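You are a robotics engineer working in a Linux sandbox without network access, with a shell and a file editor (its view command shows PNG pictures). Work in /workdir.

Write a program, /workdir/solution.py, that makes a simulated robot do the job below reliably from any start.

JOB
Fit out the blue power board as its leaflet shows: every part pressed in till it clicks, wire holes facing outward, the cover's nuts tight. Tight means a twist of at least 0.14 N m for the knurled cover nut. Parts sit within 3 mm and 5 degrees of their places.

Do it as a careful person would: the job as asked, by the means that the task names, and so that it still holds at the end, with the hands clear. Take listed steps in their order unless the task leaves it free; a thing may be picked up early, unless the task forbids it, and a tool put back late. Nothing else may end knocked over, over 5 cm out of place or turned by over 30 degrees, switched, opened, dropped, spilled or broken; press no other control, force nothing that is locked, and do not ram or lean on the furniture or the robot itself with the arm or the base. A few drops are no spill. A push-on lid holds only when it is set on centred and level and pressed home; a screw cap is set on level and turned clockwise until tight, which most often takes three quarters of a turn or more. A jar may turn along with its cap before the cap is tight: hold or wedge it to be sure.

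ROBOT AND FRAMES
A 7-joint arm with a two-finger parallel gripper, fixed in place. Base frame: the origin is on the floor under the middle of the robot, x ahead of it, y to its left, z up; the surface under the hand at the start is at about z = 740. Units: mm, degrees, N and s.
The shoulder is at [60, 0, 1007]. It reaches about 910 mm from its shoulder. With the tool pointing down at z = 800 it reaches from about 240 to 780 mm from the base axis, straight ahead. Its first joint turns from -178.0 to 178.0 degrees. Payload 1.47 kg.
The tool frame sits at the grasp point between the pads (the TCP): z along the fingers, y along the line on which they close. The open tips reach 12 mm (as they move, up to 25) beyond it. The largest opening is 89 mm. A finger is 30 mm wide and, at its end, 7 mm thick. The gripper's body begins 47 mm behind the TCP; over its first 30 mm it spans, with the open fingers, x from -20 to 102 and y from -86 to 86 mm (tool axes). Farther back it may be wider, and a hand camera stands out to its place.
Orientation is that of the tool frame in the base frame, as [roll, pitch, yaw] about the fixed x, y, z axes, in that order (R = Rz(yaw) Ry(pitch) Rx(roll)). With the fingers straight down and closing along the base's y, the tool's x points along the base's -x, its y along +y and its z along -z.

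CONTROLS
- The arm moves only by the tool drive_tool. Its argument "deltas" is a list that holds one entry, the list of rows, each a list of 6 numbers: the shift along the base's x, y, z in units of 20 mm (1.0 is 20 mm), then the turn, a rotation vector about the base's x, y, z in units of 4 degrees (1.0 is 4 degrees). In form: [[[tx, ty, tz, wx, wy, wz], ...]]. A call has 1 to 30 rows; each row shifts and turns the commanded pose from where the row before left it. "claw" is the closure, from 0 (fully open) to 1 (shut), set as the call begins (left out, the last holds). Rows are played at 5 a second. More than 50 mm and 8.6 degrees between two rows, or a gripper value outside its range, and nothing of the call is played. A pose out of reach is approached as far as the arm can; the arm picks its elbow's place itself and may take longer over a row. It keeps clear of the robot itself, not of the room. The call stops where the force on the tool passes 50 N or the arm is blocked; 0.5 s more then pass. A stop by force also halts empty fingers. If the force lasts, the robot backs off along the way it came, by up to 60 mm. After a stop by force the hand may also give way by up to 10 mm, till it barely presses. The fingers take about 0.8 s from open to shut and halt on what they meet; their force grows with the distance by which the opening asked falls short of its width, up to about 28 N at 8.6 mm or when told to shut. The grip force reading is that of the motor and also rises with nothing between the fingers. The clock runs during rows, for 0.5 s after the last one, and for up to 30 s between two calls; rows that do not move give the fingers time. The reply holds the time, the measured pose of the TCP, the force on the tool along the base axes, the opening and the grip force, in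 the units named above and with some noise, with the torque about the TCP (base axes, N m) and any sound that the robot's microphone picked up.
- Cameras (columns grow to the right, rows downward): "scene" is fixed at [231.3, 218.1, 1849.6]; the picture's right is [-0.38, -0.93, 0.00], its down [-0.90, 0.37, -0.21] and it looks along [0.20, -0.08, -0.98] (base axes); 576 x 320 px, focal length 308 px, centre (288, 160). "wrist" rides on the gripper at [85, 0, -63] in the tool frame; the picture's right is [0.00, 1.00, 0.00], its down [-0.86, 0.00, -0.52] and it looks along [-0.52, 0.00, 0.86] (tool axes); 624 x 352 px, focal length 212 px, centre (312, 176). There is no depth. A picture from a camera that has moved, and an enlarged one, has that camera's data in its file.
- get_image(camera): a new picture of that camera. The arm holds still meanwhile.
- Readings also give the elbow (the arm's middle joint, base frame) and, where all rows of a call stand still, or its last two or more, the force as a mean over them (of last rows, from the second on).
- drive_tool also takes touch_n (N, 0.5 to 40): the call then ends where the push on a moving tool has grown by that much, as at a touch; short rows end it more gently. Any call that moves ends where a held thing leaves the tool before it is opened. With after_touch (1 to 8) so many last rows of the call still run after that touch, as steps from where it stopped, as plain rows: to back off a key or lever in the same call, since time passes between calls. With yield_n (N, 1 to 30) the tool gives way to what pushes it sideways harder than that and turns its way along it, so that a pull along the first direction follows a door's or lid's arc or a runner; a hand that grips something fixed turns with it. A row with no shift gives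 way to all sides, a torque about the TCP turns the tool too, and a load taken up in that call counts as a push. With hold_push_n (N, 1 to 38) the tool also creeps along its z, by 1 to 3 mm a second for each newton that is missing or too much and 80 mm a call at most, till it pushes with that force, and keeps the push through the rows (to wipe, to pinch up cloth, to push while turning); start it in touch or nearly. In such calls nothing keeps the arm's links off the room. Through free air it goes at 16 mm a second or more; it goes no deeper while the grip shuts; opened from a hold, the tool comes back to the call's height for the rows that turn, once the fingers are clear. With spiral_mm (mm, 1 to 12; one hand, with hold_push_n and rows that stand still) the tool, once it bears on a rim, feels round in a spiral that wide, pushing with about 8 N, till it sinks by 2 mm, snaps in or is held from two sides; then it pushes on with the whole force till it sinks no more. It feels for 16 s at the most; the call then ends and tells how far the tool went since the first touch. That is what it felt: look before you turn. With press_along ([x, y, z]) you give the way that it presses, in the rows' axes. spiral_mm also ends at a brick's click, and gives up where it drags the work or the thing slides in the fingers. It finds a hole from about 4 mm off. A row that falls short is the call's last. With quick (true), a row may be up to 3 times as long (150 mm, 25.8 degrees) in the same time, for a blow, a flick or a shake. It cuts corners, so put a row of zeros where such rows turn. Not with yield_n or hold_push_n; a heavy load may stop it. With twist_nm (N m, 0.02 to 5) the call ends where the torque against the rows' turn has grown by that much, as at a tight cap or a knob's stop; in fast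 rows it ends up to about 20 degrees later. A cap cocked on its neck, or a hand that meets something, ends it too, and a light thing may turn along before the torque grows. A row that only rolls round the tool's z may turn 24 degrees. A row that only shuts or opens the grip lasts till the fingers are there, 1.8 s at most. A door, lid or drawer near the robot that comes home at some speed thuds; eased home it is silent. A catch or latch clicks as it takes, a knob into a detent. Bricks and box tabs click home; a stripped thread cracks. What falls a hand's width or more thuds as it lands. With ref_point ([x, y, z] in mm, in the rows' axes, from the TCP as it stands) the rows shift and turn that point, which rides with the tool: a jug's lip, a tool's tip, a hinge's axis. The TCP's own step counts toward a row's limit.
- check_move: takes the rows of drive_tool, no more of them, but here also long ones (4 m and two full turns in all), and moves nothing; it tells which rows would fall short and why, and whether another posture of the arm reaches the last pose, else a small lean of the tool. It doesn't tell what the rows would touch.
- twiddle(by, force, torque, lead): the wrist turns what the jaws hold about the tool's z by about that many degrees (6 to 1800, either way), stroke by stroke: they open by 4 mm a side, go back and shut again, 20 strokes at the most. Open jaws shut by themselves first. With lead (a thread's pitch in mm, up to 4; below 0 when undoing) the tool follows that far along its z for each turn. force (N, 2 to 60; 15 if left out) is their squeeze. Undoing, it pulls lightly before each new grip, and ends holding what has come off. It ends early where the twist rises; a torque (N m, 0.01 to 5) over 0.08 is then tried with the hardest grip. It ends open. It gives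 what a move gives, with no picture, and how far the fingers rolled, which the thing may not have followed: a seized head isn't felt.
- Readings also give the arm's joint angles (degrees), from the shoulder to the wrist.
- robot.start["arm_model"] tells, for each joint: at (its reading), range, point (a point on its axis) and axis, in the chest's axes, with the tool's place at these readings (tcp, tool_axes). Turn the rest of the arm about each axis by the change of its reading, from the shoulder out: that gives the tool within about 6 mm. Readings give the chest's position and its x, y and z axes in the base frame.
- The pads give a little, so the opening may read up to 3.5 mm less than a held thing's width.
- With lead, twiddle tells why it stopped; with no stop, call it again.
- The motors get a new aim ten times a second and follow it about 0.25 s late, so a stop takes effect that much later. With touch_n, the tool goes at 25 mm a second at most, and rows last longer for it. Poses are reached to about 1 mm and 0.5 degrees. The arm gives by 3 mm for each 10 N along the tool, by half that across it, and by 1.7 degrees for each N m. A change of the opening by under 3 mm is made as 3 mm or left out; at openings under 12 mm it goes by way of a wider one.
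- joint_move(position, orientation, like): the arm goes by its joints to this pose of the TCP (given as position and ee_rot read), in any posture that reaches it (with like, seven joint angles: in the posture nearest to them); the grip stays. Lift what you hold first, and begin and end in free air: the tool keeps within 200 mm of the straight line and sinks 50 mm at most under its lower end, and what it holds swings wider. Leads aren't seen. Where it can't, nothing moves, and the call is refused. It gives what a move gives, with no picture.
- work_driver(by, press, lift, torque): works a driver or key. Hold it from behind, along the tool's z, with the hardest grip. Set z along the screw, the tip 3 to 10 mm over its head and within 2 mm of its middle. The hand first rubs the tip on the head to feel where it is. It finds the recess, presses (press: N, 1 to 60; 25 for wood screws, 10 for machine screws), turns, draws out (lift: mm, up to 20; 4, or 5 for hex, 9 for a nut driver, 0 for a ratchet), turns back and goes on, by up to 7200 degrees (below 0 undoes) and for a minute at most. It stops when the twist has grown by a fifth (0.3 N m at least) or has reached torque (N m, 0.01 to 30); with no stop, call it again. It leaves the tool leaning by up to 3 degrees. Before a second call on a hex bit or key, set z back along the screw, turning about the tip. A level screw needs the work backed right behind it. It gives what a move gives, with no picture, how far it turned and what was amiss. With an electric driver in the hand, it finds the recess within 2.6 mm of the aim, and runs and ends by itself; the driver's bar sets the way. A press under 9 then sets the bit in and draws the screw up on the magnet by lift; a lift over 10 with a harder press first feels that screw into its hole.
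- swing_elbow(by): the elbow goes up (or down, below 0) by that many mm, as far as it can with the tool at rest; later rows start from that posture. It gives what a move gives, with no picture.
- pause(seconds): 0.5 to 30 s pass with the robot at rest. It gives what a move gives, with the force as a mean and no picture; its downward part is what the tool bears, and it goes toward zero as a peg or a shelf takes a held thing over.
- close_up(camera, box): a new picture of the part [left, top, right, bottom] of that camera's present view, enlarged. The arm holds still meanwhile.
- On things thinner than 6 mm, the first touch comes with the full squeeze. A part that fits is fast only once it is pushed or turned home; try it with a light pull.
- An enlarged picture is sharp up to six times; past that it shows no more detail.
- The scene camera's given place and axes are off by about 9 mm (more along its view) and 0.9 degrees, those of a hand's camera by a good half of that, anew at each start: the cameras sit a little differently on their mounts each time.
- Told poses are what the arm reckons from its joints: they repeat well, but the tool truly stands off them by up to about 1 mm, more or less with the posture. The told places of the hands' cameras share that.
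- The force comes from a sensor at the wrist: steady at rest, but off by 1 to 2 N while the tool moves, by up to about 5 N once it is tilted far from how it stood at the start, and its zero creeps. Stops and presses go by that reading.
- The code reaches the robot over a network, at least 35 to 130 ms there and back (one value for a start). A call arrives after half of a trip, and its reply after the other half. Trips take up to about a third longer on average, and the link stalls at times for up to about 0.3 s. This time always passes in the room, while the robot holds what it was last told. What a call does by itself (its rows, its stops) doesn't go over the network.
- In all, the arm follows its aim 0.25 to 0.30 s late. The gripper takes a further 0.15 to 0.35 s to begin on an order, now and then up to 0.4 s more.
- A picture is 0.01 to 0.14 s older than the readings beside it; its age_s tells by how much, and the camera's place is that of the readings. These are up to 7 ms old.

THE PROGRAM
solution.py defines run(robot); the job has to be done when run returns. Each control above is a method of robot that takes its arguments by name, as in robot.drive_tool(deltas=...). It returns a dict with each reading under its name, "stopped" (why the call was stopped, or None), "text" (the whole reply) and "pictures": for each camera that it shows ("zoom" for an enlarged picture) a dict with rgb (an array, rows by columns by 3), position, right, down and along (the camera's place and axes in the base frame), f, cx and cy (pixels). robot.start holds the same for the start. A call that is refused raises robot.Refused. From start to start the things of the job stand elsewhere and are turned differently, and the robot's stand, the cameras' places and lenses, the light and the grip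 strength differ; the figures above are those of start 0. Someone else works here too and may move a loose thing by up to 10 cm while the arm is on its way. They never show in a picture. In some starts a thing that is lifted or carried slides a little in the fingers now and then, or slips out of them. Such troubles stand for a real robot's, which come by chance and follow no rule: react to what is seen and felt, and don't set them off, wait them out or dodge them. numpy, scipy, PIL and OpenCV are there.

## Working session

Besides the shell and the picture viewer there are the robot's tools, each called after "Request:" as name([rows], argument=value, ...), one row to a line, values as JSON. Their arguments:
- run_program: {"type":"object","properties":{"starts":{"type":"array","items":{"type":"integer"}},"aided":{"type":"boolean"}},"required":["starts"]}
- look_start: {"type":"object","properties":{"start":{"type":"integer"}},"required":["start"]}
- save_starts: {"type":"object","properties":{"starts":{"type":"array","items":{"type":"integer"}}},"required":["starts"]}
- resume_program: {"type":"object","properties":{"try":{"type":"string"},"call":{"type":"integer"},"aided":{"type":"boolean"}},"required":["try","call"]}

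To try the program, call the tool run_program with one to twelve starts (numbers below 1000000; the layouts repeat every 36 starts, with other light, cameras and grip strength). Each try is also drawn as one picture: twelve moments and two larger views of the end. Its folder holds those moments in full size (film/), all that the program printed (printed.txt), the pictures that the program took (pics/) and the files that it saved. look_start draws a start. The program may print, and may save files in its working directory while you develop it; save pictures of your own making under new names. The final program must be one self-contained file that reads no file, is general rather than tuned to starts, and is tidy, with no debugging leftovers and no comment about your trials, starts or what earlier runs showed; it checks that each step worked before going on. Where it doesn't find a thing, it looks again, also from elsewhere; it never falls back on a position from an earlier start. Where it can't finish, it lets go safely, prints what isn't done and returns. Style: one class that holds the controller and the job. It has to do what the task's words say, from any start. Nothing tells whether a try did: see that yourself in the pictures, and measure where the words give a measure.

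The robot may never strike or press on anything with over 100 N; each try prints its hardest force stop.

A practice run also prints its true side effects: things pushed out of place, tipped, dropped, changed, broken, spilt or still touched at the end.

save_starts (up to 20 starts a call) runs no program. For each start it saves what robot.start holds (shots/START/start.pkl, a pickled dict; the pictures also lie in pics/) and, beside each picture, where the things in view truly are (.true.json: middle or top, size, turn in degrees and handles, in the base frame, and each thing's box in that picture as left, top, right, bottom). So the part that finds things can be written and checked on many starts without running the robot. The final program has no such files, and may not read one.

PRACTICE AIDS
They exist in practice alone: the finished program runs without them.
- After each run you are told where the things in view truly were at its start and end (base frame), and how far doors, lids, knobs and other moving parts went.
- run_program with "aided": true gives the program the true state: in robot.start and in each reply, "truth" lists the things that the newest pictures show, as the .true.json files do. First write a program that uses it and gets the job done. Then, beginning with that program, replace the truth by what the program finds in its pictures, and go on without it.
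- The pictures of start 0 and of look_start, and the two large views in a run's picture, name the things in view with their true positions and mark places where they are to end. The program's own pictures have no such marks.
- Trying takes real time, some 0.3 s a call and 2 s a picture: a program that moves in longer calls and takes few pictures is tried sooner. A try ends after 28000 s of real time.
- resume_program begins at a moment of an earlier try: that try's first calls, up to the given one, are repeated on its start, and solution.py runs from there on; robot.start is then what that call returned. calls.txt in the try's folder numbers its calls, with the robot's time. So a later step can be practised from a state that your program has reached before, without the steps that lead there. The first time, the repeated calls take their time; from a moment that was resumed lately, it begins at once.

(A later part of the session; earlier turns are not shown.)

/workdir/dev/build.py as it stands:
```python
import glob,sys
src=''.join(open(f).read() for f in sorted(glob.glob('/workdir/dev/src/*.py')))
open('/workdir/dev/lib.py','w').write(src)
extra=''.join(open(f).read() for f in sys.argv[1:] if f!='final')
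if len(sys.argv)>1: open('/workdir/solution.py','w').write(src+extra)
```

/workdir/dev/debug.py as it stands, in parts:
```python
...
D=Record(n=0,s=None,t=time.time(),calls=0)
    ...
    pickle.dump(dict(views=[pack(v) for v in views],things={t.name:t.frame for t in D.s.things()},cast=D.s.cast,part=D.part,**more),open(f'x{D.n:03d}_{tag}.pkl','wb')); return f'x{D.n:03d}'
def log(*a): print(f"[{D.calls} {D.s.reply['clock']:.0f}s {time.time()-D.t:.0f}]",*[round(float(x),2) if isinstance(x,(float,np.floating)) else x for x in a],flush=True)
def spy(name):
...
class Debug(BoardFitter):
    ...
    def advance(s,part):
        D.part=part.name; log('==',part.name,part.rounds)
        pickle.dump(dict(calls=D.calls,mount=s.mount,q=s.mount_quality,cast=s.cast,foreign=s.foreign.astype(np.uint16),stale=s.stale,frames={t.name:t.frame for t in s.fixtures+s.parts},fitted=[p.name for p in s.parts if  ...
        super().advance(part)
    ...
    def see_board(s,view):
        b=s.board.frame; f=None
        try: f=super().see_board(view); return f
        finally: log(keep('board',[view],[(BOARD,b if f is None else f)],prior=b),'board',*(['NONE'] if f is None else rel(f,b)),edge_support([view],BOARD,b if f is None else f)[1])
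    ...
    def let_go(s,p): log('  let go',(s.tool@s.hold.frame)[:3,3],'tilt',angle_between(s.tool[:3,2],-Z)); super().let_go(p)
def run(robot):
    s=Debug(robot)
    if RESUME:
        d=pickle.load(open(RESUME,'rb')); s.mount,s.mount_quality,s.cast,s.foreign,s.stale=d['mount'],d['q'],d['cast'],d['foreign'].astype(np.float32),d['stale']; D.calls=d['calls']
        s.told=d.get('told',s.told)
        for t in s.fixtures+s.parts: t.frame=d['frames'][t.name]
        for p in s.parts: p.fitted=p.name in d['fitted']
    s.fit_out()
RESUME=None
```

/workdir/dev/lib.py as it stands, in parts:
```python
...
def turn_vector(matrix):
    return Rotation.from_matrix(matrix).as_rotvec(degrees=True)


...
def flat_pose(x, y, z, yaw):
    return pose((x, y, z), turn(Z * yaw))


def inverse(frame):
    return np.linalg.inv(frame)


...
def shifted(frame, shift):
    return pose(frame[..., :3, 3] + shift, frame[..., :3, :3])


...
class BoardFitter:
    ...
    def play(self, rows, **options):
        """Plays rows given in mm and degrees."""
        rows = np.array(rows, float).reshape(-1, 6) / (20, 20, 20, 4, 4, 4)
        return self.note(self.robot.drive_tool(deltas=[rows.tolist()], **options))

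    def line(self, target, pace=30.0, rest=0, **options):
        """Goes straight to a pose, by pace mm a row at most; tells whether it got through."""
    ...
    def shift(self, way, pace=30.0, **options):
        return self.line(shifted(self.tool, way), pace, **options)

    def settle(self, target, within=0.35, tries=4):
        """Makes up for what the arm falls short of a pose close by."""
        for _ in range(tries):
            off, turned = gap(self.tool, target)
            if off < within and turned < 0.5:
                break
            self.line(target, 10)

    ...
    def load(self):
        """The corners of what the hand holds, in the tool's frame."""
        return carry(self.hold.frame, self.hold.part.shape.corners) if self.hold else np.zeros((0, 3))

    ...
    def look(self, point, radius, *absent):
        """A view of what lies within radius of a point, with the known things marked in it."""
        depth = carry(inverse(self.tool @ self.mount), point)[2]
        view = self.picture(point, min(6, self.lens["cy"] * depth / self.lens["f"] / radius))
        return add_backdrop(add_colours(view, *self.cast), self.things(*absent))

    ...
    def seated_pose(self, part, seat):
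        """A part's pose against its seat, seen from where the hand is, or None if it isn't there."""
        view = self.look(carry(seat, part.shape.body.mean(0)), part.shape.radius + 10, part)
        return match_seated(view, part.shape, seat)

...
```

```bash
cd /workdir/runs/017_start0 && wc printed.txt && sed -e 's/np.float64//g' -e 's/\([0-9]\.[0-9][0-9]\)[0-9]*/\1/g' printed.txt | cut -c1-210 | head -150
```

```text
  400  5262 30115 printed.txt
[0 0s 0] == purple fuse 1
[7 10s 8] mount [  4.6   3.4 -12.6] [-0.5 -0.6  0.6] 0.97
[50 44s 77] x001 survey missing [] new []
[81 106s 119] x002 insp purple fuse [ 355.7 -325.   742.1] up [1.0, -0.0, 0.04] low -0.46 sc 126.35 0.74 0.84 lead 70.1 shade [0.30, 0.52, -0.0]
[81 106s 121] grasp purple fuse ('L', (10.9), 'tilt', 0, 'w', (19.0), (29.0), 'jaws', [0.0, 1.0, 0.0])
[86 116s 127] x003 last [ 0.8 -0.1  0. ] [0.  0.  0.3] 0.78
[94 126s 135]   touch True [-0.3  0.   1.2] [0.2 0.1 0.2]
[95 128s 136]   shut 19.2 [0.3 0.  0.3]
[98 130s 139] x004 held [-0.2  0.   0.7] [0.1 1.1 0.4] 0.79
[102 135s 146] x005 held [-0.2 -0.   0.3] [0.1 0.6 0.2] 0.79
[110 144s 156]   touch True [-0.2  0.3  0.9] [0.1 0.4 0.6]
[110 144s 156]   let go [ 314.4 -345.4  742.1] tilt 3.8
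[112 147s 159] == purple fuse 2
[122 158s 170] x006 insp purple fuse [ 316.4 -347.6  741.8] up [1.0, -0.01, 0.04] low -0.74 sc 128.78 0.78 0.82 lead 77.27 shade [0.31, 0.56, -0.03]
[122 158s 173] grasp purple fuse ('L', (10.9), 'tilt', 0, 'w', (19.0), (29.0), 'jaws', [0.0, 1.0, 0.0])
[127 169s 181] x007 last [ 0.  -0.6  0. ] [-0.  -0.   0.1] 0.76
[133 177s 187]   touch False [ 0.5 -0.5  0.5] [0.  0.1 0.1]
[134 179s 189]   shut 19.2 [0.  0.2 0.2]
[137 181s 192] x008 held [-0.2  0.1  0.3] [0.  1.  0.4] 0.75
[141 186s 199] x009 held [-0.  -0.  -0.1] [ 0.1 -0.2  0.4] 0.78
[149 195s 209]   touch True [-0.  -0.1  1.9] [-0.2 -0.1  0.5]
[149 195s 209]   let go [ 314.5 -345.7  743.5] tilt 3.31
[151 198s 211] == purple fuse 3
[161 209s 223] x010 insp purple fuse [ 316.3 -347.2  741.8] up [1.0, -0.01, 0.04] low -0.75 sc 110.2 0.66 0.8 lead 47.86 shade [0.31, 0.56, -0.05]
[161 209s 226] grasp purple fuse ('L', (10.9), 'tilt', 0, 'w', (19.0), (29.0), 'jaws', [0.0, 1.0, 0.0])
[166 220s 234] x011 last [-0.5 -1.1  0. ] [-0.   0.   0.3] 0.77
[174 230s 240]   touch True [ 0.5 -0.1  0.3] [-0.1  0.3  0.4]
[175 232s 241]   shut 19.2 [0.4 0.1 1. ]
[178 234s 244] x012 held [-0.2  0.1 -0. ] [-0.3  0.7  1. ] 0.78
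[182 239s 249] x013 held [-0.3 -0.   0.3] [0.3 0.7 0.2] 0.8
[190 248s 257]   touch True [0.2 0.2 2. ] [0.1 0.1 0.2]
[190 248s 257]   let go [ 314.8 -345.4  743.8] tilt 3.71
[192 251s 259] == purple fuse 4
[202 262s 267] x014 insp purple fuse [ 316.5 -347.1  742. ] up [1.0, -0.0, 0.05] low -0.48 sc 130.12 0.79 0.82 lead 76.29 shade [0.31, 0.56, -0.05]
[202 262s 269] grasp purple fuse ('L', (11.0), 'tilt', 0, 'w', (19.0), (29.0), 'jaws', [0.0, 1.0, 0.0])
[207 272s 275] x015 last [-0.1 -0.8  0. ] [-0.  -0.   0.2] 0.76
[215 283s 280]   touch True [0.4 0.3 1.2] [0.1 0.4 0.4]
[216 285s 281]   shut 19.2 [0.  0.5 0.4]
[219 286s 284] x016 held [-0.1  0.1  0. ] [-0.   0.7  0.6] 0.74
[223 291s 289] x017 held [-0.1 -0.   0.1] [ 0.1 -0.2  0.4] 0.73
[227 298s 295]   touch True [-0.2 -0.   1.6] [0.2 0.1 0.6]
[227 298s 295]   let go [ 314.6 -345.5  742.9] tilt 3.31
[229 301s 296] == purple fuse 5
[239 311s 304] x018 insp purple fuse [ 315.7 -347.1  742.1] up [1.0, -0.02, 0.01] low -0.76 sc 110.82 0.65 0.81 lead 50.29 shade [0.31, 0.56, -0.05]
[239 311s 306] grasp purple fuse ('S', (11.3), 'tilt', 60, 'w', (19.0), (31.5), 'jaws', [-0.0, -1.0, 0.0])
[245 326s 314] x019 last [-0.2  0.1  0. ] [-0.  -0.  -0.5] 0.71
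[251 334s 318]   touch False [ 0.2  0.2 -0.2] [-0.2 -0.1  0.2]
[252 336s 319]   shut 19.6 [ 0.1 -0.2  0.4]
[255 338s 322] x020 held [0.7 0.1 1.6] [-0.3 10.5  0.3] 0.39
[259 344s 328] x021 held [-1.5  0.1  1.6] [-0.5  0.6  0.5] 0.4
[262 348s 331]   touch False [0.  0.7 0.2] [0.4 0.4 0.5]
[262 348s 331]   let go [ 317.2 -345.   741.4] tilt 48.6
[264 351s 333] == purple fuse 6
[276 365s 342] x022 insp purple fuse [ 315.  -347.5  741.6] up [1.0, 0.0, 0.04] low -0.93 sc 134.36 0.74 0.87 lead 79.06 shade [0.28, 0.50, -0.05]
[276 365s 344] grasp purple fuse ('S', (8.8), 'tilt', 60, 'w', (19.0), (29.0), 'jaws', [0.0, -1.0, 0.0])
[281 374s 349] x023 last [-0.   0.4  0. ] [-0.   0.   0.3] 0.77
[285 380s 352]   touch False [-0.1 -0.2 -0.3] [ 0.5 -0.2  0.9]
[286 382s 353]   shut 19.2 [ 0.5 -0.1  1. ]
[289 384s 356] x024 held [-1.2 -0.1  1.3] [ 0.1  1.1 -0.2] 0.82
[294 392s 365] x025 held [-0. -0.  0.] [ 0.1 -1.2 -0.1] 0.8
[300 398s 372]   touch False [ 0.1  0.1 -0.7] [0.1 0.6 0.1]
[300 398s 372]   let go [ 548.  -259.6  754.7] tilt 27.2
[302 401s 374] == purple fuse 7
[312 412s 383] x026 insp purple fuse [ 549.5 -260.1  756.3] up [0.11, 0.02, 0.99] low 6.81 sc 59.02 0.57 0.85 lead 13.58 shade [0.27, 0.47, -0.89]
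[312 412s 385] grasp purple fuse ('F', (1.8), 'tilt', 1, 'w', (5.0), (16.3), 'jaws', [1.0, -0.0, -0.0])
[317 424s 392] x027 last [-0.1 -0.2  0. ] [-0.   0.  -1.2] 0.79
[320 429s 395]   touch False [ 0.4 -0.4  0.2] [ 0.3  0.1 -0.1]
[321 431s 396]   shut 5.2 [ 0.2  0.1 -0.2]
[324 433s 399] x028 held [-0.   0.1  0.6] [ 0.6  0.6 -0.4] 0.58
[328 438s 405] x029 held [-0.1  0.  -0.3] [ 0.2  1.  -0.3] 0.57
[328 438s 405] x030 board [-0.4  0.7  0.2] [ 0.  0. -0.] 0.75
[336 446s 414]   touch True [-0.3  0.2 10. ] [ 0.4 -0.6  0.7]
[346 457s 428]   push 8.9:2 7.8:4 7.3:6 6.7:8 6.6:10 6.1:13 4.7:12 4.4:14 SNAP 1.3 [ 0.6 -0.4  1.3]
[346 457s 428]   let go [543.6 138.4 758.5] tilt 1.3
[349 460s 432] x031 seated [0.  0.  0.2] [-0.9  0.5 -0.1]
[349 460s 432] == orange fuse 1
[360 473s 445] x032 insp orange fuse [ 451.3 -308.9  742.1] up [1.0, 0.0, 0.04] low -0.48 sc 136.02 0.81 0.84 lead 82.83 shade [0.57, -0.68, 0.38]
[360 473s 447] grasp orange fuse ('S', (8.8), 'tilt', 60, 'w', (19.0), (29.0), 'jaws', [-0.0, -1.0, 0.0])
[367 485s 456] x033 last [ 0.4 -0.7  0. ] [-0.  -0.   0.2] 0.87
[373 493s 461]   touch False [-0.7  0.   0.1] [ 0.2 -0.1  0.1]
[374 495s 462]   shut 19.2 [ 0.2 -0.1  0.2]
[377 497s 465] x034 held [-1.2 -0.   1.2] [-0.  1.  0.] 0.83
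[383 505s 474] x035 held [ 0.1  0.  -0.2] [ 0.1 -0.9 -0. ] 0.75
[388 511s 479]   touch False [ 0.4 -0.5 -0.7] [0.2 0.1 0.6]
[388 511s 479]   let go [ 548.4 -260.1  754.3] tilt 28.2
[390 514s 481] == orange fuse 2
[399 524s 488] x036 insp orange fuse [ 546.9 -258.9  756.5] up [0.2, 0.07, 0.98] low 6.77 sc 44.11 0.47 0.75 lead 8.77 shade [0.49, -0.58, 0.10]
[399 524s 491] grasp orange fuse ('F', (2.1), 'tilt', 12, 'w', (5.0), (15.0), 'jaws', [1.0, 0.0, -0.0])
[404 536s 498] x037 last [-0.3 -0.4  0. ] [0.  0.  0.4] 0.81
[410 543s 502]   touch False [1.2 0.1 0.1] [0.2 0.  0. ]
[411 545s 504]   shut 5.6 [ 0.4 -0.4  1.1]
[414 547s 506] x038 held [ 0.1 -0.4  0.5] [-1.9 -1.   0.4] 0.7
[418 554s 514] x039 held [ 0.  -0.1 -0.1] [-0.2 -0.1 -0.1] 0.67
[418 554s 514] x040 board [0.6 0.3 0.2] [ 0.   0.  -0.1] 0.76
[426 562s 526]   touch True [-0.6  0.2 10.3] [ 0.1 -0.4  1. ]
[433 570s 535]   push 8.7:3 8.2:5 8.2:7 7.8:11 7.8:14 7.7:16 no snap 7.7 [ 0.7 -0.6  3.4]
[442 578s 546]   touch True [-0.2 -0.3  9.5] [ 0.4 -1.1  0.2]
[451 589s 560]   push 8.2:2 7.3:4 7.1:6 6.9:7 6.7:11 6.6:13 4.9:14 4.5:15 no snap 4.5 [ 0.3 -0.2  2.9]
[460 598s 574]   touch True [ 0.4 -0.   9.1] [ 0.7 -0.1  0.3]
[467 606s 586]   push 8.1:2 8.1:6 8.1:9 8.0:12 8.0:13 7.8:16 no snap 8.1 [ 0.5 -0.1  3.2]
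[475 613s 598]   touch True [-0.1  0.   9.4] [0.3 0.8 0.6]
[482 622s 610]   push 8.0:2 7.2:3 7.1:7 7.0:10 7.0:12 6.9:15 no snap 6.9 [0.7 1.4 2.8]
[491 630s 622]   touch True [-0.   0.   8.3] [0.2 0.  0.5]
[498 638s 636]   push 7.4:3 7.4:7 7.4:9 7.4:12 7.4:13 7.3:16 no snap 7.6 [-0.2  0.   3.2]
[507 647s 648]   touch True [-0.1 -0.6  8.5] [-0.3  0.   0.7]
[515 656s 660]   push 7.0:2 6.9:5 6.9:9 6.9:10 6.7:13 6.2:13 6.1:16 no snap 6.2 [0.1 0.  1.5]
[524 665s 670]   touch True [0.4 0.3 8.8] [ 0.  -0.1  0.4]
[543 687s 695]   push 7.2:1 5.8:2 4.2:4 2.3:4 0.5:4 -0.7:4 0.1:5 0.3:11 0.3:13 0.3:16 0.2:19 0.1:21 -0.0:23 -0.1:24 -0.3:27 -0.4:28 -0.5:29 -2.0:31 no snap -2.0 [0.  0.6 5.1]
[543 687s 695]   let go [545.1 113.8 755.1] tilt 2.2
[546 690s 698] x041 seated NONE
orange fuse: it hasn't clicked home
[547 691s 699] == orange fuse 3
[556 700s 706] x042 insp orange fuse [545.3 110.4 760.1] up [1.0, -0.01, 0.02] low 17.3 sc 93.93 0.71 0.74 lead 31.26 shade [0.44, -0.61, 0.55]
[556 700s 708] grasp orange fuse ('L', (11.7), 'tilt', 0, 'w', (19.0), (29.1), 'jaws', [0.0, 1.0, 0.0])
[560 708s 713] x043 last [ 0.1 -0.   0. ] [-0.   0.  -0.5] 0.84
[563 713s 715]   touch False [0.3 0.4 0.2] [ 0.4 -0.1  0.5]
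[564 715s 717]   shut 19.2 [ 0.4 -0.4  0.8]
[567 717s 719] x044 held [-0.1  0.  -0. ] [-0.1  1.8  0.5] 0.83
[571 723s 726] x045 held [-0.1  0.   0.2] [0.2 0.1 0.1] 0.83
[579 732s 733]   touch True [-0.6  0.6  1.5] [ 0.5 -0.2  0.6]
[579 732s 733]   let go [ 333.2 -329.3  742.8] tilt 3.31
[581 735s 734] == orange fuse 4
[591 746s 742] x046 insp orange fuse [ 335.5 -327.5  742.2] up [1.0, -0.0, 0.05] low -0.29 sc 113.65 0.78 0.72 lead 67.81 shade [0.56, -0.77, 0.41]
[591 746s 745] grasp orange fuse ('S', (8.8), 'tilt', 60, 'w', (19.0), (29.0), 'jaws', [-0.0, -1.0, -0.0])
[598 760s 752] x047 last [0.2 0.2 0. ] [0.  0.  0.1] 0.93
[600 764s 754]   touch False [ 0.  -0.5 -0.1] [0.6 0.1 0.1]
[601 766s 755]   shut 19.2 [0.4 0.  0.6]
[604 768s 758] x048 held [-0.3 -0.1  1. ] [ 0.2  0.1 -0.2] 0.83
[610 776s 767] x049 held [-1.   0.   1.3] [ 0. -2. -0.] 0.7
[616 783s 774]   touch False [ 0.7 -0.4  0.5] [0.4 0.  0.2]
[616 783s 774]   let go [ 548.8 -259.8  756. ] tilt 25.7
[618 786s 776] == orange fuse 5
[627 795s 784] x050 insp orange fuse [ 550.3 -259.5  755.6] up [0.51, -0.01, 0.86] low 7.28 sc 48.53 0.49 0.77 lead 9.07 shade [0.55, -0.67, 0.46]
[627 795s 786] grasp orange fuse ('F', (3.1), 'tilt', 0, 'w', (5.0), (20.6), 'jaws', [1.0, 0.0, -0.0])
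[632 804s 792] x051 last [-0.3 -0.2  0. ] [-0.  -0.   0.6] 0.43
[636 810s 796]   touch False [ 0.3 -0.1 -0.3] [ 0.3  0.2 -0.2]
[637 810s 797]   ! drive_tool [] stopped in row 3: the held thing left the tool; the commanded pose is now the measured one [553.8, -260.8, 788.0]  
[637 812s 797]   shut 0.0 [0.7 0.1 2.7]
orange fuse: the jaws didn't get it
[640 816s 800] == orange fuse 6
[647 824s 807] x052 insp orange fuse [ 549.5 -259.8  754.6] up [0.57, -0.0, 0.82] low 6.72 sc 37.12 0.7 0.65 lead 19.65 shade [0.55, -0.61, 0.20]
[647 824s 809] grasp orange fuse ('F', (3.0), 'tilt', 0, 'w', (5.0), (21.2), 'jaws', [-1.0, -0.0, 0.0])
[651 832s 814] x053 last [ 0.  -0.1  0. ] [ 0.  -0.  -0.2] 0.68
[657 840s 820]   touch False [-0.2  0.1 -0.9] [0.6 0.1 0.3]
[658 842s 822]   shut 6.0 [-0.7  0.6  1.9]
[661 844s 826] x054 held [-0.1 -0.  -0.4] [ 0.2 -0.3  0.1] 0.62
[665 851s 835] x055 held [-0.  -0.1  0.2] [ 0.1  0.6 -0. ] 0.63
[665 851s 835] x056 board [-0.5  0.3  0.1] [ 0.   0.  -0.1] 0.76
[673 859s 846]   touch True [0.6 0.2 8.1] [0.8 0.2 0.4]
[683 870s 863]   push 7.0:2 6.3:4 5.9:6 5.8:7 5.3:10 5.3:13 3.5:14 3.1:16 SNAP 0.3 [ 3.1  1.3 -0.3]
```

View /workdir/runs/017_start0/film.png

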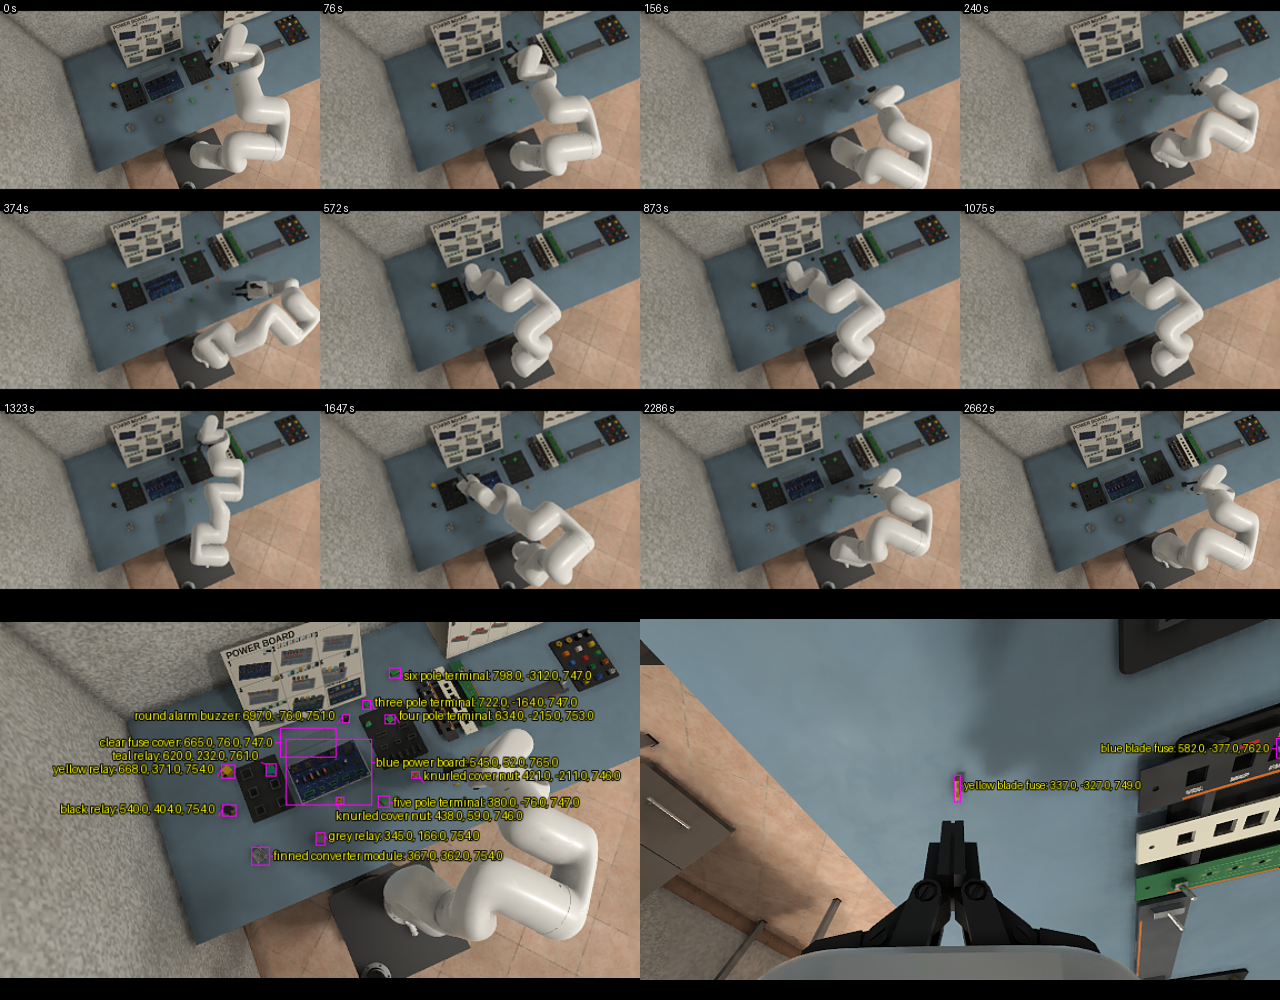

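```bash
cd /workdir/runs/017_start0 && sed -e 's/np.float64//g' -e 's/\([0-9]\.[0-9][0-9]\)[0-9]*/\1/g' printed.txt | cut -c1-200 | sed -n 151,345p | grep -v -e ' last ' -e 'shut' | cut -c1-190
```

```text
[683 870s 863]   let go [543.7 114.3 757.4] tilt 0.5
[686 873s 866] x057 seated [ 0.1 -0.   0. ] [0.5 0.4 0.3]
[686 873s 866] == brown fuse 1
[700 890s 881] x058 insp brown fuse [ 743.9 -299.   742.3] up [1.0, 0.01, 0.04] low -0.25 sc 124.21 0.74 0.84 lead 65.69 shade [0.25, -0.23, -0.20]
[700 890s 883] grasp brown fuse ('S', (9.5), 'tilt', 50, 'w', (19.0), (29.0), 'jaws', [0.0, -1.0, 0.0])
[711 909s 896]   touch False [-0.2  0.4  0.8] [-0.1  0.2 -0.3]
[715 913s 901] x060 held [-1.2 -0.1  1.4] [ 0.1  4.1 -0.1] 0.87
[720 920s 910] x061 held [ 0.2  0.1 -0.2] [ 0.1  1.  -0. ] 0.9
[728 930s 919]   touch True [0.5 0.1 0.2] [0.6 0.  0. ]
[728 930s 919]   let go [ 333.8 -328.8  741.4] tilt 46.7
[730 932s 921] == brown fuse 2
[742 948s 931] x062 insp brown fuse [ 337.1 -327.8  741.8] up [1.0, -0.0, 0.05] low -0.66 sc 133.05 0.77 0.81 lead 82.63 shade [0.31, -0.31, -0.25]
[742 948s 934] grasp brown fuse ('S', (8.8), 'tilt', 60, 'w', (19.0), (29.0), 'jaws', [-0.0, -1.0, -0.0])
[749 963s 942]   touch False [-0.1 -0.2  0.5] [0.1 0.2 0.3]
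[753 967s 947] x064 held [-0.1 -0.   0.5] [ 0.2  0.8 -0.1] 0.85
[759 975s 958] x065 held [-0.3 -0.1  0.2] [ 0.1 -0.  -0. ] 0.74
[765 982s 965]   touch False [ 0.4 -0.  -0.8] [ 0.6  0.1 -0.3]
[765 982s 965]   let go [ 548.4 -259.6  755.1] tilt 27.41
[767 985s 966] == brown fuse 3
[776 994s 975] x066 insp brown fuse [ 547.2 -259.3  755.5] up [0.12, 0.0, 0.99] low 6.12 sc 61.75 0.66 0.82 lead 15.03 shade [0.25, -0.25, -0.47]
[776 994s 977] grasp brown fuse ('F', (1.7), 'tilt', 7, 'w', (5.0), (15.0), 'jaws', [1.0, -0.0, -0.0])
[787 1013s 989]   touch False [-0.3 -0.5 -0.6] [0.4 0.  0.1]
[791 1017s 993] x068 held [-0.1  0.1  0.4] [ 0.8  0.4 -0.9] 0.72
[795 1024s 1003] x069 held [-0.   0.  -0.2] [ 0.1  0.2 -0.2] 0.66
[795 1024s 1003] x070 board [-0.2  0.5  0.6] [0. 0. 0.] 0.62
[803 1032s 1015]   touch True [-0.3  0.5  9.1] [ 0.8 -0.2  0. ]
[811 1042s 1033]   push 7.8:2 6.7:3 6.2:5 6.1:8 5.8:9 5.4:12 5.4:15 no snap 5.9 [1.3 1.2 1.8]
[817 1048s 1047]   touch True [-0.8 -0.   8.4] [ 0.7 -0.1  0.1]
[825 1058s 1064]   push 7.2:1 6.1:3 5.9:6 5.7:7 5.4:11 5.3:13 5.0:17 no snap 5.1 [0.7 0.1 2.5]
[834 1066s 1078]   touch True [-0.3  0.2  8. ] [0.7 0.3 0. ]
[843 1077s 1098]   push 6.9:2 6.8:6 6.8:8 5.9:9 5.7:10 3.7:11 3.2:14 SNAP 0.1 [1.8 0.6 0.5]
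[843 1077s 1098]   let go [544.4  90.2 757.7] tilt 1.32
[846 1080s 1102] x071 seated [ 0.   0.  -0.1] [-0.5  0.3 -0.1]
[846 1080s 1102] == red fuse 1
[855 1091s 1113] x072 insp red fuse [ 595.7 -173.1  756.4] up [0.24, 0.22, 0.95] low 5.83 sc 82.78 0.77 0.88 lead 30.09 shade [0.91, -0.07, 0.33]
[855 1091s 1115] grasp red fuse ('F', (2.6), 'tilt', 13, 'w', (5.0), (18.7), 'jaws', [1.0, 0.0, 0.0])
[866 1107s 1129]   touch False [ 0.1 -0.  -0.4] [ 1.2  0.3 -0.3]
[870 1111s 1135] x074 held [ 0.6 -0.   0.8] [ 0.3  9.3 -0.4] 0.58
[874 1118s 1144] x075 held [ 0.  -0.1 -0.4] [-0.  -1.7 -0. ] 0.39
[874 1118s 1144] x076 board [-0.6  0.5  0.2] [ 0.   0.  -0.2] 0.63
[882 1126s 1160]   touch True [0.  0.6 8.6] [ 1.2  0.2 -0.3]
[888 1133s 1176]   push 7.6:2 7.6:6 7.6:8 7.6:11 7.6:14 no snap 7.6 [1.2 0.4 1.2]
[897 1141s 1191]   touch True [0.  0.  8.8] [0.4 0.2 0.2]
[904 1149s 1207]   push 7.7:3 7.7:6 7.7:8 7.7:12 7.6:13 7.6:16 no snap 7.6 [ 1.4 -0.6  2.4]
[910 1155s 1216]   touch True [-0.4  0.2  8.5] [0.4 0.4 0.1]
[917 1164s 1232]   push 7.7:2 7.7:7 7.6:8 7.6:11 7.6:13 7.6:16 no snap 7.6 [0.9 0.  2.6]
[926 1172s 1246]   touch True [ 0.2 -0.8  8.6] [ 0.2  0.3 -0.1]
[932 1179s 1258]   push 7.7:2 7.7:6 7.6:8 7.6:12 7.6:15 no snap 7.6 [-0.1  0.5  2.8]
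[941 1187s 1270]   touch True [-0.3 -0.2  8.1] [ 0.3 -0.  -0.1]
[956 1205s 1296]   push 7.2:2 7.1:6 7.2:8 5.6:9 5.1:10 4.3:11 2.5:12 2.0:14 2.1:17 2.0:18 1.8:22 0.7:21 -0.6:23 SNAP -3.8 [ 3.1 -0.2  2.7]
[956 1205s 1296]   let go [544.5  66.6 753.4] tilt 7.22
[959 1208s 1300] x077 seated [-0.1  0.  -0.1] [-0.9 -0.1  0.3]
[959 1208s 1300] == blue fuse 1
[970 1222s 1309] x078 insp blue fuse [ 673.1 -306.1  741.8] up [1.0, -0.01, 0.05] low -0.75 sc 112.47 0.76 0.72 lead 80.67 shade [-0.43, 0.47, 0.28]
[970 1222s 1311] grasp blue fuse ('L', (13.3), 'tilt', 5, 'w', (19.0), (28.1), 'jaws', [0.0, 1.0, 0.0])
blue fuse: it doesn't look as it did
[976 1232s 1317] == blue fuse 2
[986 1243s 1325] x080 insp NONE blue fuse [ 673.1 -306.1  742.8]
blue fuse: it isn't where it was seen
[987 1245s 1325] == blue fuse 3
[1030 1280s 1363] x081 survey missing [] new [('blue fuse', [719.0, -316.0, 749.0])]
[1042 1301s 1376] x082 insp blue fuse [ 725.9 -318.1  742.5] up [1.0, -0.01, 0.04] low -0.07 sc 141.52 0.78 0.88 lead 83.1 shade [-0.5, 0.50, 0.31]
[1042 1301s 1377] grasp blue fuse ('L', (11.9), 'tilt', 10, 'w', (19.0), (29.0), 'jaws', [-0.0, -1.0, -0.0])
[1055 1324s 1390]   touch True [0.4 0.5 0.3] [ 0.3  0.4 -0.1]
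[1059 1328s 1396] x084 held [0.4 0.1 0.4] [-0.  -0.7 -0.5] 0.86
[1061 1329s 1399]   ! joint_move [] the held thing left the tool; the commanded pose is now the measured one [608.1, -344.9, 848.2]  
blue fuse: it slipped out of the fingers
[1061 1330s 1399] == blue fuse 4
[1105 1368s 1453] x085 survey missing ['blue fuse'] new []
blue fuse: it isn't to be seen
[1105 1368s 1453] == blue fuse 5
[1147 1422s 1522] x086 survey missing ['blue fuse'] new []
blue fuse: it isn't to be seen
[1147 1422s 1522] == blue fuse 6
[1189 1475s 1594] x087 survey missing ['blue fuse'] new []
blue fuse: it isn't to be seen
[1189 1475s 1594] == blue fuse 7
[1231 1535s 1662] x088 survey missing ['blue fuse'] new []
blue fuse: it isn't to be seen
[1231 1535s 1662] == blue fuse 8
[1273 1594s 1733] x089 survey missing ['blue fuse'] new []
blue fuse: it isn't to be seen
[1273 1594s 1733] == blue fuse 9
[1315 1651s 1811] x090 survey missing ['blue fuse'] new []
blue fuse: it isn't to be seen
[1315 1651s 1811] == blue fuse 10
[1357 1708s 1893] x091 survey missing ['blue fuse'] new []
blue fuse: it isn't to be seen
[1357 1708s 1893] == blue fuse 11
[1399 1765s 1960] x092 survey missing ['blue fuse'] new []
blue fuse: it isn't to be seen
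[1399 1765s 1960] == blue fuse 12
[1441 1820s 2023] x093 survey missing ['blue fuse'] new []
blue fuse: it isn't to be seen
[1441 1820s 2023] == blue fuse 13
[1483 1877s 2089] x094 survey missing ['blue fuse'] new []
blue fuse: it isn't to be seen
[1483 1877s 2089] == blue fuse 14
[1525 1935s 2160] x095 survey missing ['blue fuse'] new []
blue fuse: it isn't to be seen
[1525 1935s 2160] == yellow fuse 1
[1534 1967s 2190] x096 insp yellow fuse [ 468.3 -217.8  749.5] up [0.01, -0.01, -1.0] low -0.06 sc 80.92 0.75 0.74 lead 105.6 shade [0.10, -0.60, 0.01]
[1534 1967s 2192] grasp yellow fuse ('K', (15.0), 'tilt', 0, 'w', (5.0), (15.2), 'jaws', [1.0, -0.0, -0.0])
[1544 1985s 2209]   touch True [-0.5 -0.2  0.4] [ 0.6  0.2 -0.2]
[1548 1989s 2215] x098 held [-0.1  0.2  2.2] [-0.4  0.  -0.6] 0.67
[1552 1996s 2223] x099 held [-0.   0.1 -0.2] [ 0.2 -0.8 -0.1] 0.71
[1555 2000s 2228]   touch False [-0.1  0.4  0.5] [ 0.5  0.4 -0.2]
[1555 2000s 2228]   let go [ 336.  -327.7  751.3] tilt 0.14
[1557 2003s 2230] == yellow fuse 2
[1570 2018s 2246] x100 insp yellow fuse [ 335.5 -327.8  749.1] up [0.02, -0.0, -1.0] low -0.42 sc 78.14 0.71 0.7 lead 117.64 shade [0.10, -0.58, -0.00]
[1570 2018s 2249] grasp yellow fuse ('K', (14.5), 'tilt', 0, 'w', (5.0), (15.2), 'jaws', [1.0, 0.0, 0.0])
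[1581 2036s 2258]   touch False [ 0.  -0.  -0.4] [ 0.4 -0.6 -0.5]
[1585 2040s 2262] x102 held [-0.  -0.2  0.3] [ 0.4 -0.8 -0.3] 0.59
[1589 2045s 2268] x103 held [-0.1 -0.2  0. ] [-0.1  0.2  0.9] 0.69
[1594 2052s 2274]   touch True [-0.1  0.2  1.4] [ 0.6 -0.1  0.2]
[1594 2052s 2274]   let go [ 335.8 -327.8  752.2] tilt 0.22
[1596 2055s 2276] == yellow fuse 3
[1608 2068s 2287] x104 insp yellow fuse [ 336.2 -327.9  748.9] up [0.01, 0.01, -1.0] low -0.6 sc 79.17 0.71 0.71 lead 114.88 shade [0.09, -0.57, -0.00]
[1608 2068s 2290] grasp yellow fuse ('K', (14.5), 'tilt', 0, 'w', (5.0), (15.2), 'jaws', [1.0, 0.0, 0.0])
[1619 2086s 2299]   touch False [ 0.3  0.2 -0.7] [ 0.6 -0.5  0.1]
[1623 2089s 2303] x106 held [ 0.5 -0.4  0.7] [ 0.8 -7.9  0.3] 0.61
[1627 2095s 2310] x107 held [-0.  -0.2  0. ] [0.4 0.4 0.5] 0.6
[1635 2104s 2318]   touch True [0.4 0.3 1.5] [ 0.8 -0.4  0.4]
[1635 2104s 2318]   let go [ 336.5 -327.7  753.3] tilt 8.02
[1637 2107s 2320] == yellow fuse 4
[1649 2121s 2331] x108 insp yellow fuse [ 337.1 -327.3  749.2] up [0.01, 0.0, -1.0] low -0.37 sc 80.61 0.72 0.71 lead 111.55 shade [0.10, -0.58, -0.0]
[1649 2121s 2333] grasp yellow fuse ('K', (14.5), 'tilt', 0, 'w', (5.0), (15.2), 'jaws', [1.0, -0.0, 0.0])
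[1659 2138s 2343]   touch False [-0.1  0.2 -0.7] [ 0.5 -0.6 -0.3]
[1663 2142s 2346] x110 held [ 0.6 -0.3  0.2] [ 0.4 -7.7  0.6] 0.62
[1667 2147s 2353] x111 held [ 0.1 -0.1 -0.2] [-0.   0.9  0.4] 0.68
[1672 2154s 2360]   touch True [-0.  -0.2  1.1] [ 0.3 -0.5 -0.1]
[1672 2154s 2360]   let go [ 335.9 -328.2  753.5] tilt 6.71
[1674 2157s 2362] == yellow fuse 5
[1686 2171s 2373] x112 insp yellow fuse [ 336.4 -327.8  749.1] up [-0.01, -0.0, -1.0] low -0.46 sc 78.43 0.71 0.7 lead 104.58 shade [0.09, -0.58, 0.0]
[1686 2171s 2376] grasp yellow fuse ('K', (14.5), 'tilt', 0, 'w', (5.0), (15.1), 'jaws', [1.0, -0.0, -0.0])
[1697 2191s 2390]   touch False [ 0.5  0.  -0.1] [ 0.6 -0.4  0. ]
[1701 2195s 2395] x114 held [-0.1 -0.2 -0.2] [0.7 0.6 0.2] 0.59
[1705 2200s 2403] x115 held [-0.4 -0.1  2.7] [-0.2  9.6  0.2] 0.56
[1711 2208s 2411]   touch True [-0.5 -0.1  1.2] [ 0.7 -0.2 -0.3]
[1711 2208s 2411]   let go [ 335.5 -328.   752. ] tilt 10.52
[1713 2211s 2413] == yellow fuse 6
[1722 2221s 2424] x116 insp yellow fuse [ 335.1 -328.1  749.6] up [0.01, 0.0, -1.0] low 0.06 sc 77.7 0.73 0.65 lead 118.28 shade [0.10, -0.62, -0.14]
[1722 2221s 2427] grasp yellow fuse ('K', (14.5), 'tilt', 0, 'w', (5.0), (15.1), 'jaws', [1.0, 0.0, 0.0])
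[1733 2239s 2440]   touch False [ 0.3 -1.1  0.4] [ 0.6 -0.2 -0.3]
[1737 2243s 2446] x118 held [0.  0.2 3.2] [ 0.3  0.2 -0.6] 0.67
[1741 2248s 2455] x119 held [-0.5  0.  -0. ] [-0.1  9.9 -0.2] 0.73
[1749 2257s 2465]   touch True [-0.   0.3  0.1] [ 0.4 -0.2 -0.3]
[1749 2257s 2465]   let go [ 336.  -327.8  750.9] tilt 9.8
[1751 2260s 2467] == yellow fuse 7
[1760 2270s 2476] x120 insp yellow fuse [ 336.8 -327.   749.1] up [-0.0, -0.0, -1.0] low -0.4 sc 76.65 0.72 0.65 lead 116.92 shade [0.10, -0.62, -0.12]
[1760 2270s 2479] grasp yellow fuse ('K', (14.5), 'tilt', 0, 'w', (5.0), (15.0), 'jaws', [1.0, -0.0, -0.0])
[1771 2290s 2494]   touch False [-0.4  0.   0.3] [ 0.2 -0.1 -0.1]
[1775 2294s 2498] x122 held [-0.  -0.3 -0.1] [ 0.3  0.1 -0.8] 0.73
[1779 2299s 2507] x123 held [-0.4 -0.3  2.3] [0.8 8.3 1.6] 0.7
[1787 2309s 2519]   touch True [-0.7  0.2  0.5] [ 0.4 -0.  -0.1]
[1787 2309s 2519]   let go [ 335.4 -327.7  751.3] tilt 8.12
[1789 2312s 2521] == yellow fuse 8
[1800 2327s 2536] x124 insp yellow fuse [ 335.8 -328.   749.5] up [0.01, -0.0, -1.0] low 0.01 sc 82.21 0.76 0.67 lead 117.73 shade [0.11, -0.58, -0.07]
[1800 2327s 2539] grasp yellow fuse ('K', (14.5), 'tilt', 0, 'w', (5.0), (15.1), 'jaws', [1.0, -0.0, 0.0])
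[1814 2349s 2552]   touch True [-0.5 -0.6 -0.9] [ 0.7 -0.  -0.4]
[1818 2353s 2557] x126 held [-0.  -0.1  0.2] [ 0.7  0.2 -0.4] 0.59
[1822 2358s 2563] x127 held [-0.1 -0.1 -0.1] [0.  0.8 0.1] 0.6
[1828 2366s 2572]   touch True [-0.1 -0.3  1.7] [ 0.3  0.1 -0.2]
[1828 2366s 2572]   let go [ 335.8 -328.3  752.5] tilt 1.17
[1830 2369s 2573] == yellow fuse 9
[1842 2383s 2584] x128 insp yellow fuse [ 335.9 -328.5  749.6] up [0.01, 0.01, -1.0] low 0.08 sc 78.78 0.71 0.7 lead 109.29 shade [0.10, -0.58, -0.0]
[1842 2383s 2587] grasp yellow fuse ('K', (14.5), 'tilt', 0, 'w', (5.0), (15.2), 'jaws', [1.0, -0.0, 0.0])
```

```bash
cd /workdir/runs/017_start0 && export OMP_NUM_THREADS=1 && python3 -c "
import cv2,numpy as np
f=['x039_held','x040_board','x075_held','x076_board']
I=[cv2.imread(n+'.jpg') for n in f]
cv2.imwrite('/tmp/a.png',np.vstack([np.hstack(I[:2]),np.hstack(I[2:])]))"; sed -n 1,12p calls.txt; grep -n "" calls.txt | sed -n 875,892p | cut -c1-260
```

```text
1 3.8 s joint_move
2 6.2 s drive_tool
3 6.2 s close_up
4 8.2 s drive_tool
5 8.3 s close_up
6 10.4 s drive_tool
7 10.5 s close_up
8 12.8 s joint_move
9 14.2 s joint_move
10 14.3 s close_up
11 16.5 s joint_move
12 16.5 s close_up
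875:875 1118.8 s drive_tool
876:876 1119.6 s drive_tool
877:877 1120.4 s drive_tool
878:878 1121.3 s drive_tool
879:879 1122.0 s drive_tool
880:880 1123.4 s drive_tool
881:881 1124.5 s drive_tool
882:882 1125.7 s drive_tool
883:883 1126.9 s drive_tool
884:884 1128.1 s drive_tool
885:885 1129.3 s drive_tool
886:886 1130.5 s drive_tool
887:887 1131.7 s drive_tool
888:888 1132.8 s drive_tool
889:889 1133.6 s drive_tool
890:890 1134.4 s drive_tool
891:891 1135.2 s drive_tool
892:892 1136.0 s drive_tool
```

View /tmp/a.png

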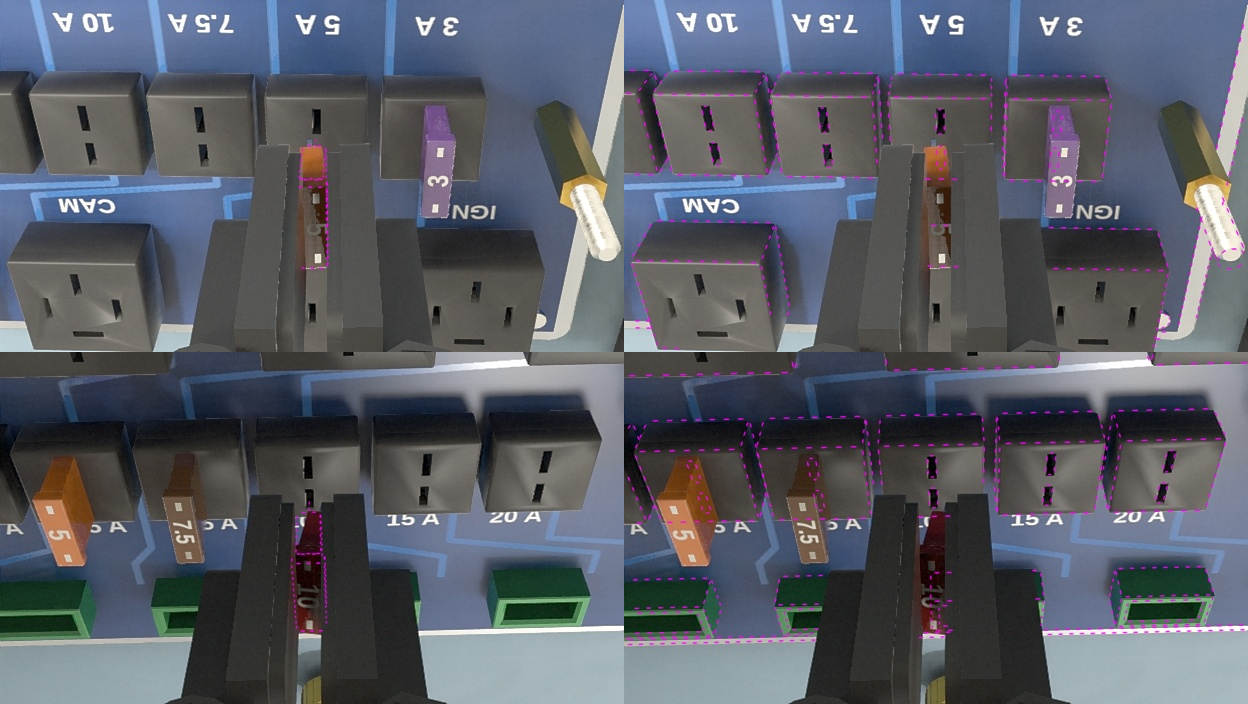

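```bash
cd /workdir/runs && for d in 01[2-7]*; do echo $d $(stat -c %y $d/printed.txt | cut -c12-19) first $(ls -tr $d/pics | head -1 | xargs -I{} stat -c %y $d/pics/{} | cut -c12-19) $(tail -1 $d/calls.txt); done; du -sh /workdir/runs; df -h /workdir | tail -1; nproc
```

```text
012_start36 16:47:11 first 00:00:00 428 850.1 s close_up
013_start0 16:51:19 first 00:00:00 9 15.0 s joint_move
013_start1 16:51:20 first 00:00:00 12 18.2 s joint_move
014_start0 16:54:50 first 00:00:00 30 45.9 s joint_move
015_start0 16:57:01 first 00:00:00 51 45.4 s close_up
015_start3 16:57:10 first 00:00:00 53 54.1 s close_up
016_start0 16:58:43 first 00:00:00 51 45.6 s close_up
016_start11 16:58:24 first 00:00:00 51 53.0 s close_up
016_start12 16:58:07 first 00:00:00 51 48.5 s close_up
016_start14 16:58:06 first 00:00:00 51 47.6 s close_up
016_start20 16:58:06 first 00:00:00 51 51.5 s close_up
016_start24 16:58:07 first 00:00:00 51 47.5 s close_up
016_start27 16:58:43 first 00:00:00 51 48.9 s close_up
016_start28 16:58:23 first 00:00:00 51 53.2 s close_up
016_start3 16:58:44 first 00:00:00 53 49.1 s close_up
016_start31 16:58:24 first 00:00:00 51 48.3 s close_up
016_start4 16:58:24 first 00:00:00 51 51.1 s close_up
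016_start5 16:58:45 first 00:00:00 53 49.9 s close_up
017_start0 19:15:48 first 00:00:00 2046 2661.9 s drive_tool
732M	/workdir/runs
/dev/vda        252G  2.2G   79G   3% /
2
```

```bash
cd /workdir/runs && grep -l spiral */printed.txt ../dev/*.py 2>/dev/null; ls 017_start0 | head -20; ls 017_start0/pics | wc -l; du -sh 017_start0/pics 017_start0
```

```text
calls.txt
film
film.png
pics
printed.txt
s0000.pkl
s0112.pkl
s0151.pkl
s0192.pkl
s0229.pkl
s0264.pkl
s0302.pkl
s0349.pkl
s0390.pkl
s0547.pkl
s0581.pkl
s0618.pkl
s0640.pkl
s0686.pkl
s0730.pkl
972
125M	017_start0/pics
46M	017_start0
```

```bash
cd /workdir && python3 - <<'E'
s=open('dev/debug.py').read()
s=s.replace("def log(*a): print(f\"[{D.calls} {D.s.reply['clock']:.0f}s {time.time()-D.t:.0f}]\",*[round(float(x),2) if isinstance(x,(float,np.floating)) else x for x in a],flush=True)",
'''def fmt(x):
    if isinstance(x,(float,np.floating)): return f'{x:.2f}'.rstrip('0').rstrip('.')
    if isinstance(x,(list,tuple,np.ndarray)): return '['+' '.join(fmt(round(float(y),1) if isinstance(x,np.ndarray) and np.ndim(y)==0 else y) for y in x)+']'
    return str(x)
def log(*a): print(f"[{D.calls} {D.s.reply['clock']:.0f}s {time.time()-D.t:.0f}]",*map(fmt,a),flush=True)''')
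s=s.replace("pickle.dump(dict(calls=D.calls,mount=s.mount,","pickle.dump(dict(calls=D.calls,told=s.told,start=D.start,mount=s.mount,")
s=s.replace("""def run(robot):
    s=Debug(robot)
    if RESUME:
        d=pickle.load(open(RESUME,'rb')); s.mount""","""def run(robot):
    if RESUME:
        d=pickle.load(open(RESUME,'rb')); st=d.get('start') or pickle.load(open('/workdir/shots/0/start.pkl','rb'))
        robot.start={**robot.start,**{k:st[k] for k in ('pictures','arm_model','chest position','chest axes')}}
    D.start={k:robot.start[k] for k in ('arm_model','chest position','chest axes')}; D.start['pictures']=dict(wrist={**robot.start['pictures']['wrist'],'rgb':np.broadcast_to(np.uint8(0),robot.start['pictures']['wrist']['rgb'].shape)[...,:1]})
    s=CLASS(robot)
    if RESUME:
        s.mount""")
s=s.replace("RESUME=None","RESUME=None\nCLASS=Debug")
open('dev/debug.py','w').write(s)
open('dev/exp2.py','w').write('''
RESUME='/workdir/runs/017_start0/s0302.pkl'
class Exp(Debug):
    def lower_onto(s,seat,clear,entered,limit):
        H=lambda:(s.tool@s.hold.frame)[2,3]-seat[2,3]
        log('tool x',s.tool[:3,0],'y',s.tool[:3,1],'held',s.hold.frame[:3,3],turn_vector(s.hold.frame[:3,:3]))
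        def goto(ax,ay,h):
            t=shifted(seat@flat_pose(0,0,h,0),s.tool[:3,:2]@(ax,ay))@inverse(s.hold.frame)
            s.line(t,3); s.settle(t,0.2,5); return t
        for ax,ay in [(0,0),(0,.8),(0,1.4),(0,2),(0,-.8),(0,-1.4),(0,-2),(1,0),(1.7,0),(2.4,0),(-1,0),(-1.7,0),(-2.4,0)]:
            t=goto(ax,ay,9.2); L=[]
            for k in range(8):
                e=(t[:3,3]-s.tool[:3,3])*(s.force[2]<1.5)*.7
                s.play([np.r_[e[:2],-.8,0,0,0],np.zeros(6),np.zeros(6)])
                o=(s.tool[:3,3]-t[:3,3])@s.tool[:3,:2]+(ax,ay); f=s.force@s.tool[:3,:2]
                L.append(f'{H():.1f}:{s.force[2]:.1f}({o[0]:.1f},{o[1]:.1f}|{f[0]:.1f},{f[1]:.1f})')
                if s.force[2]>4.5: break
            log(ax,ay,*L[1:])
            s.shift(Z*(9.8-H()),3)
        goto(1.5,-2,8.8)
        r=s.play(np.zeros((5,6)),hold_push_n=24,spiral_mm=4)
        log(r['text'][:900]); log(H(),s.force)
        log(((s.tool@s.hold.frame)[:3,3]-seat[:3,3])@s.tool[:3,:2])
        s.let_go(6); s.shift(Z*30,12); s.seated_pose(s.parts[0],seat); s.see_board(s.look(seat[:3,3],40,s.board))
        raise SystemExit
    def fit_out(s):
        try: s.advance(s.parts[0])
        except SystemExit: pass
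CLASS=Exp
''')
E
python3 dev/build.py dev/debug.py dev/exp2.py
```

```text
(no output)
```

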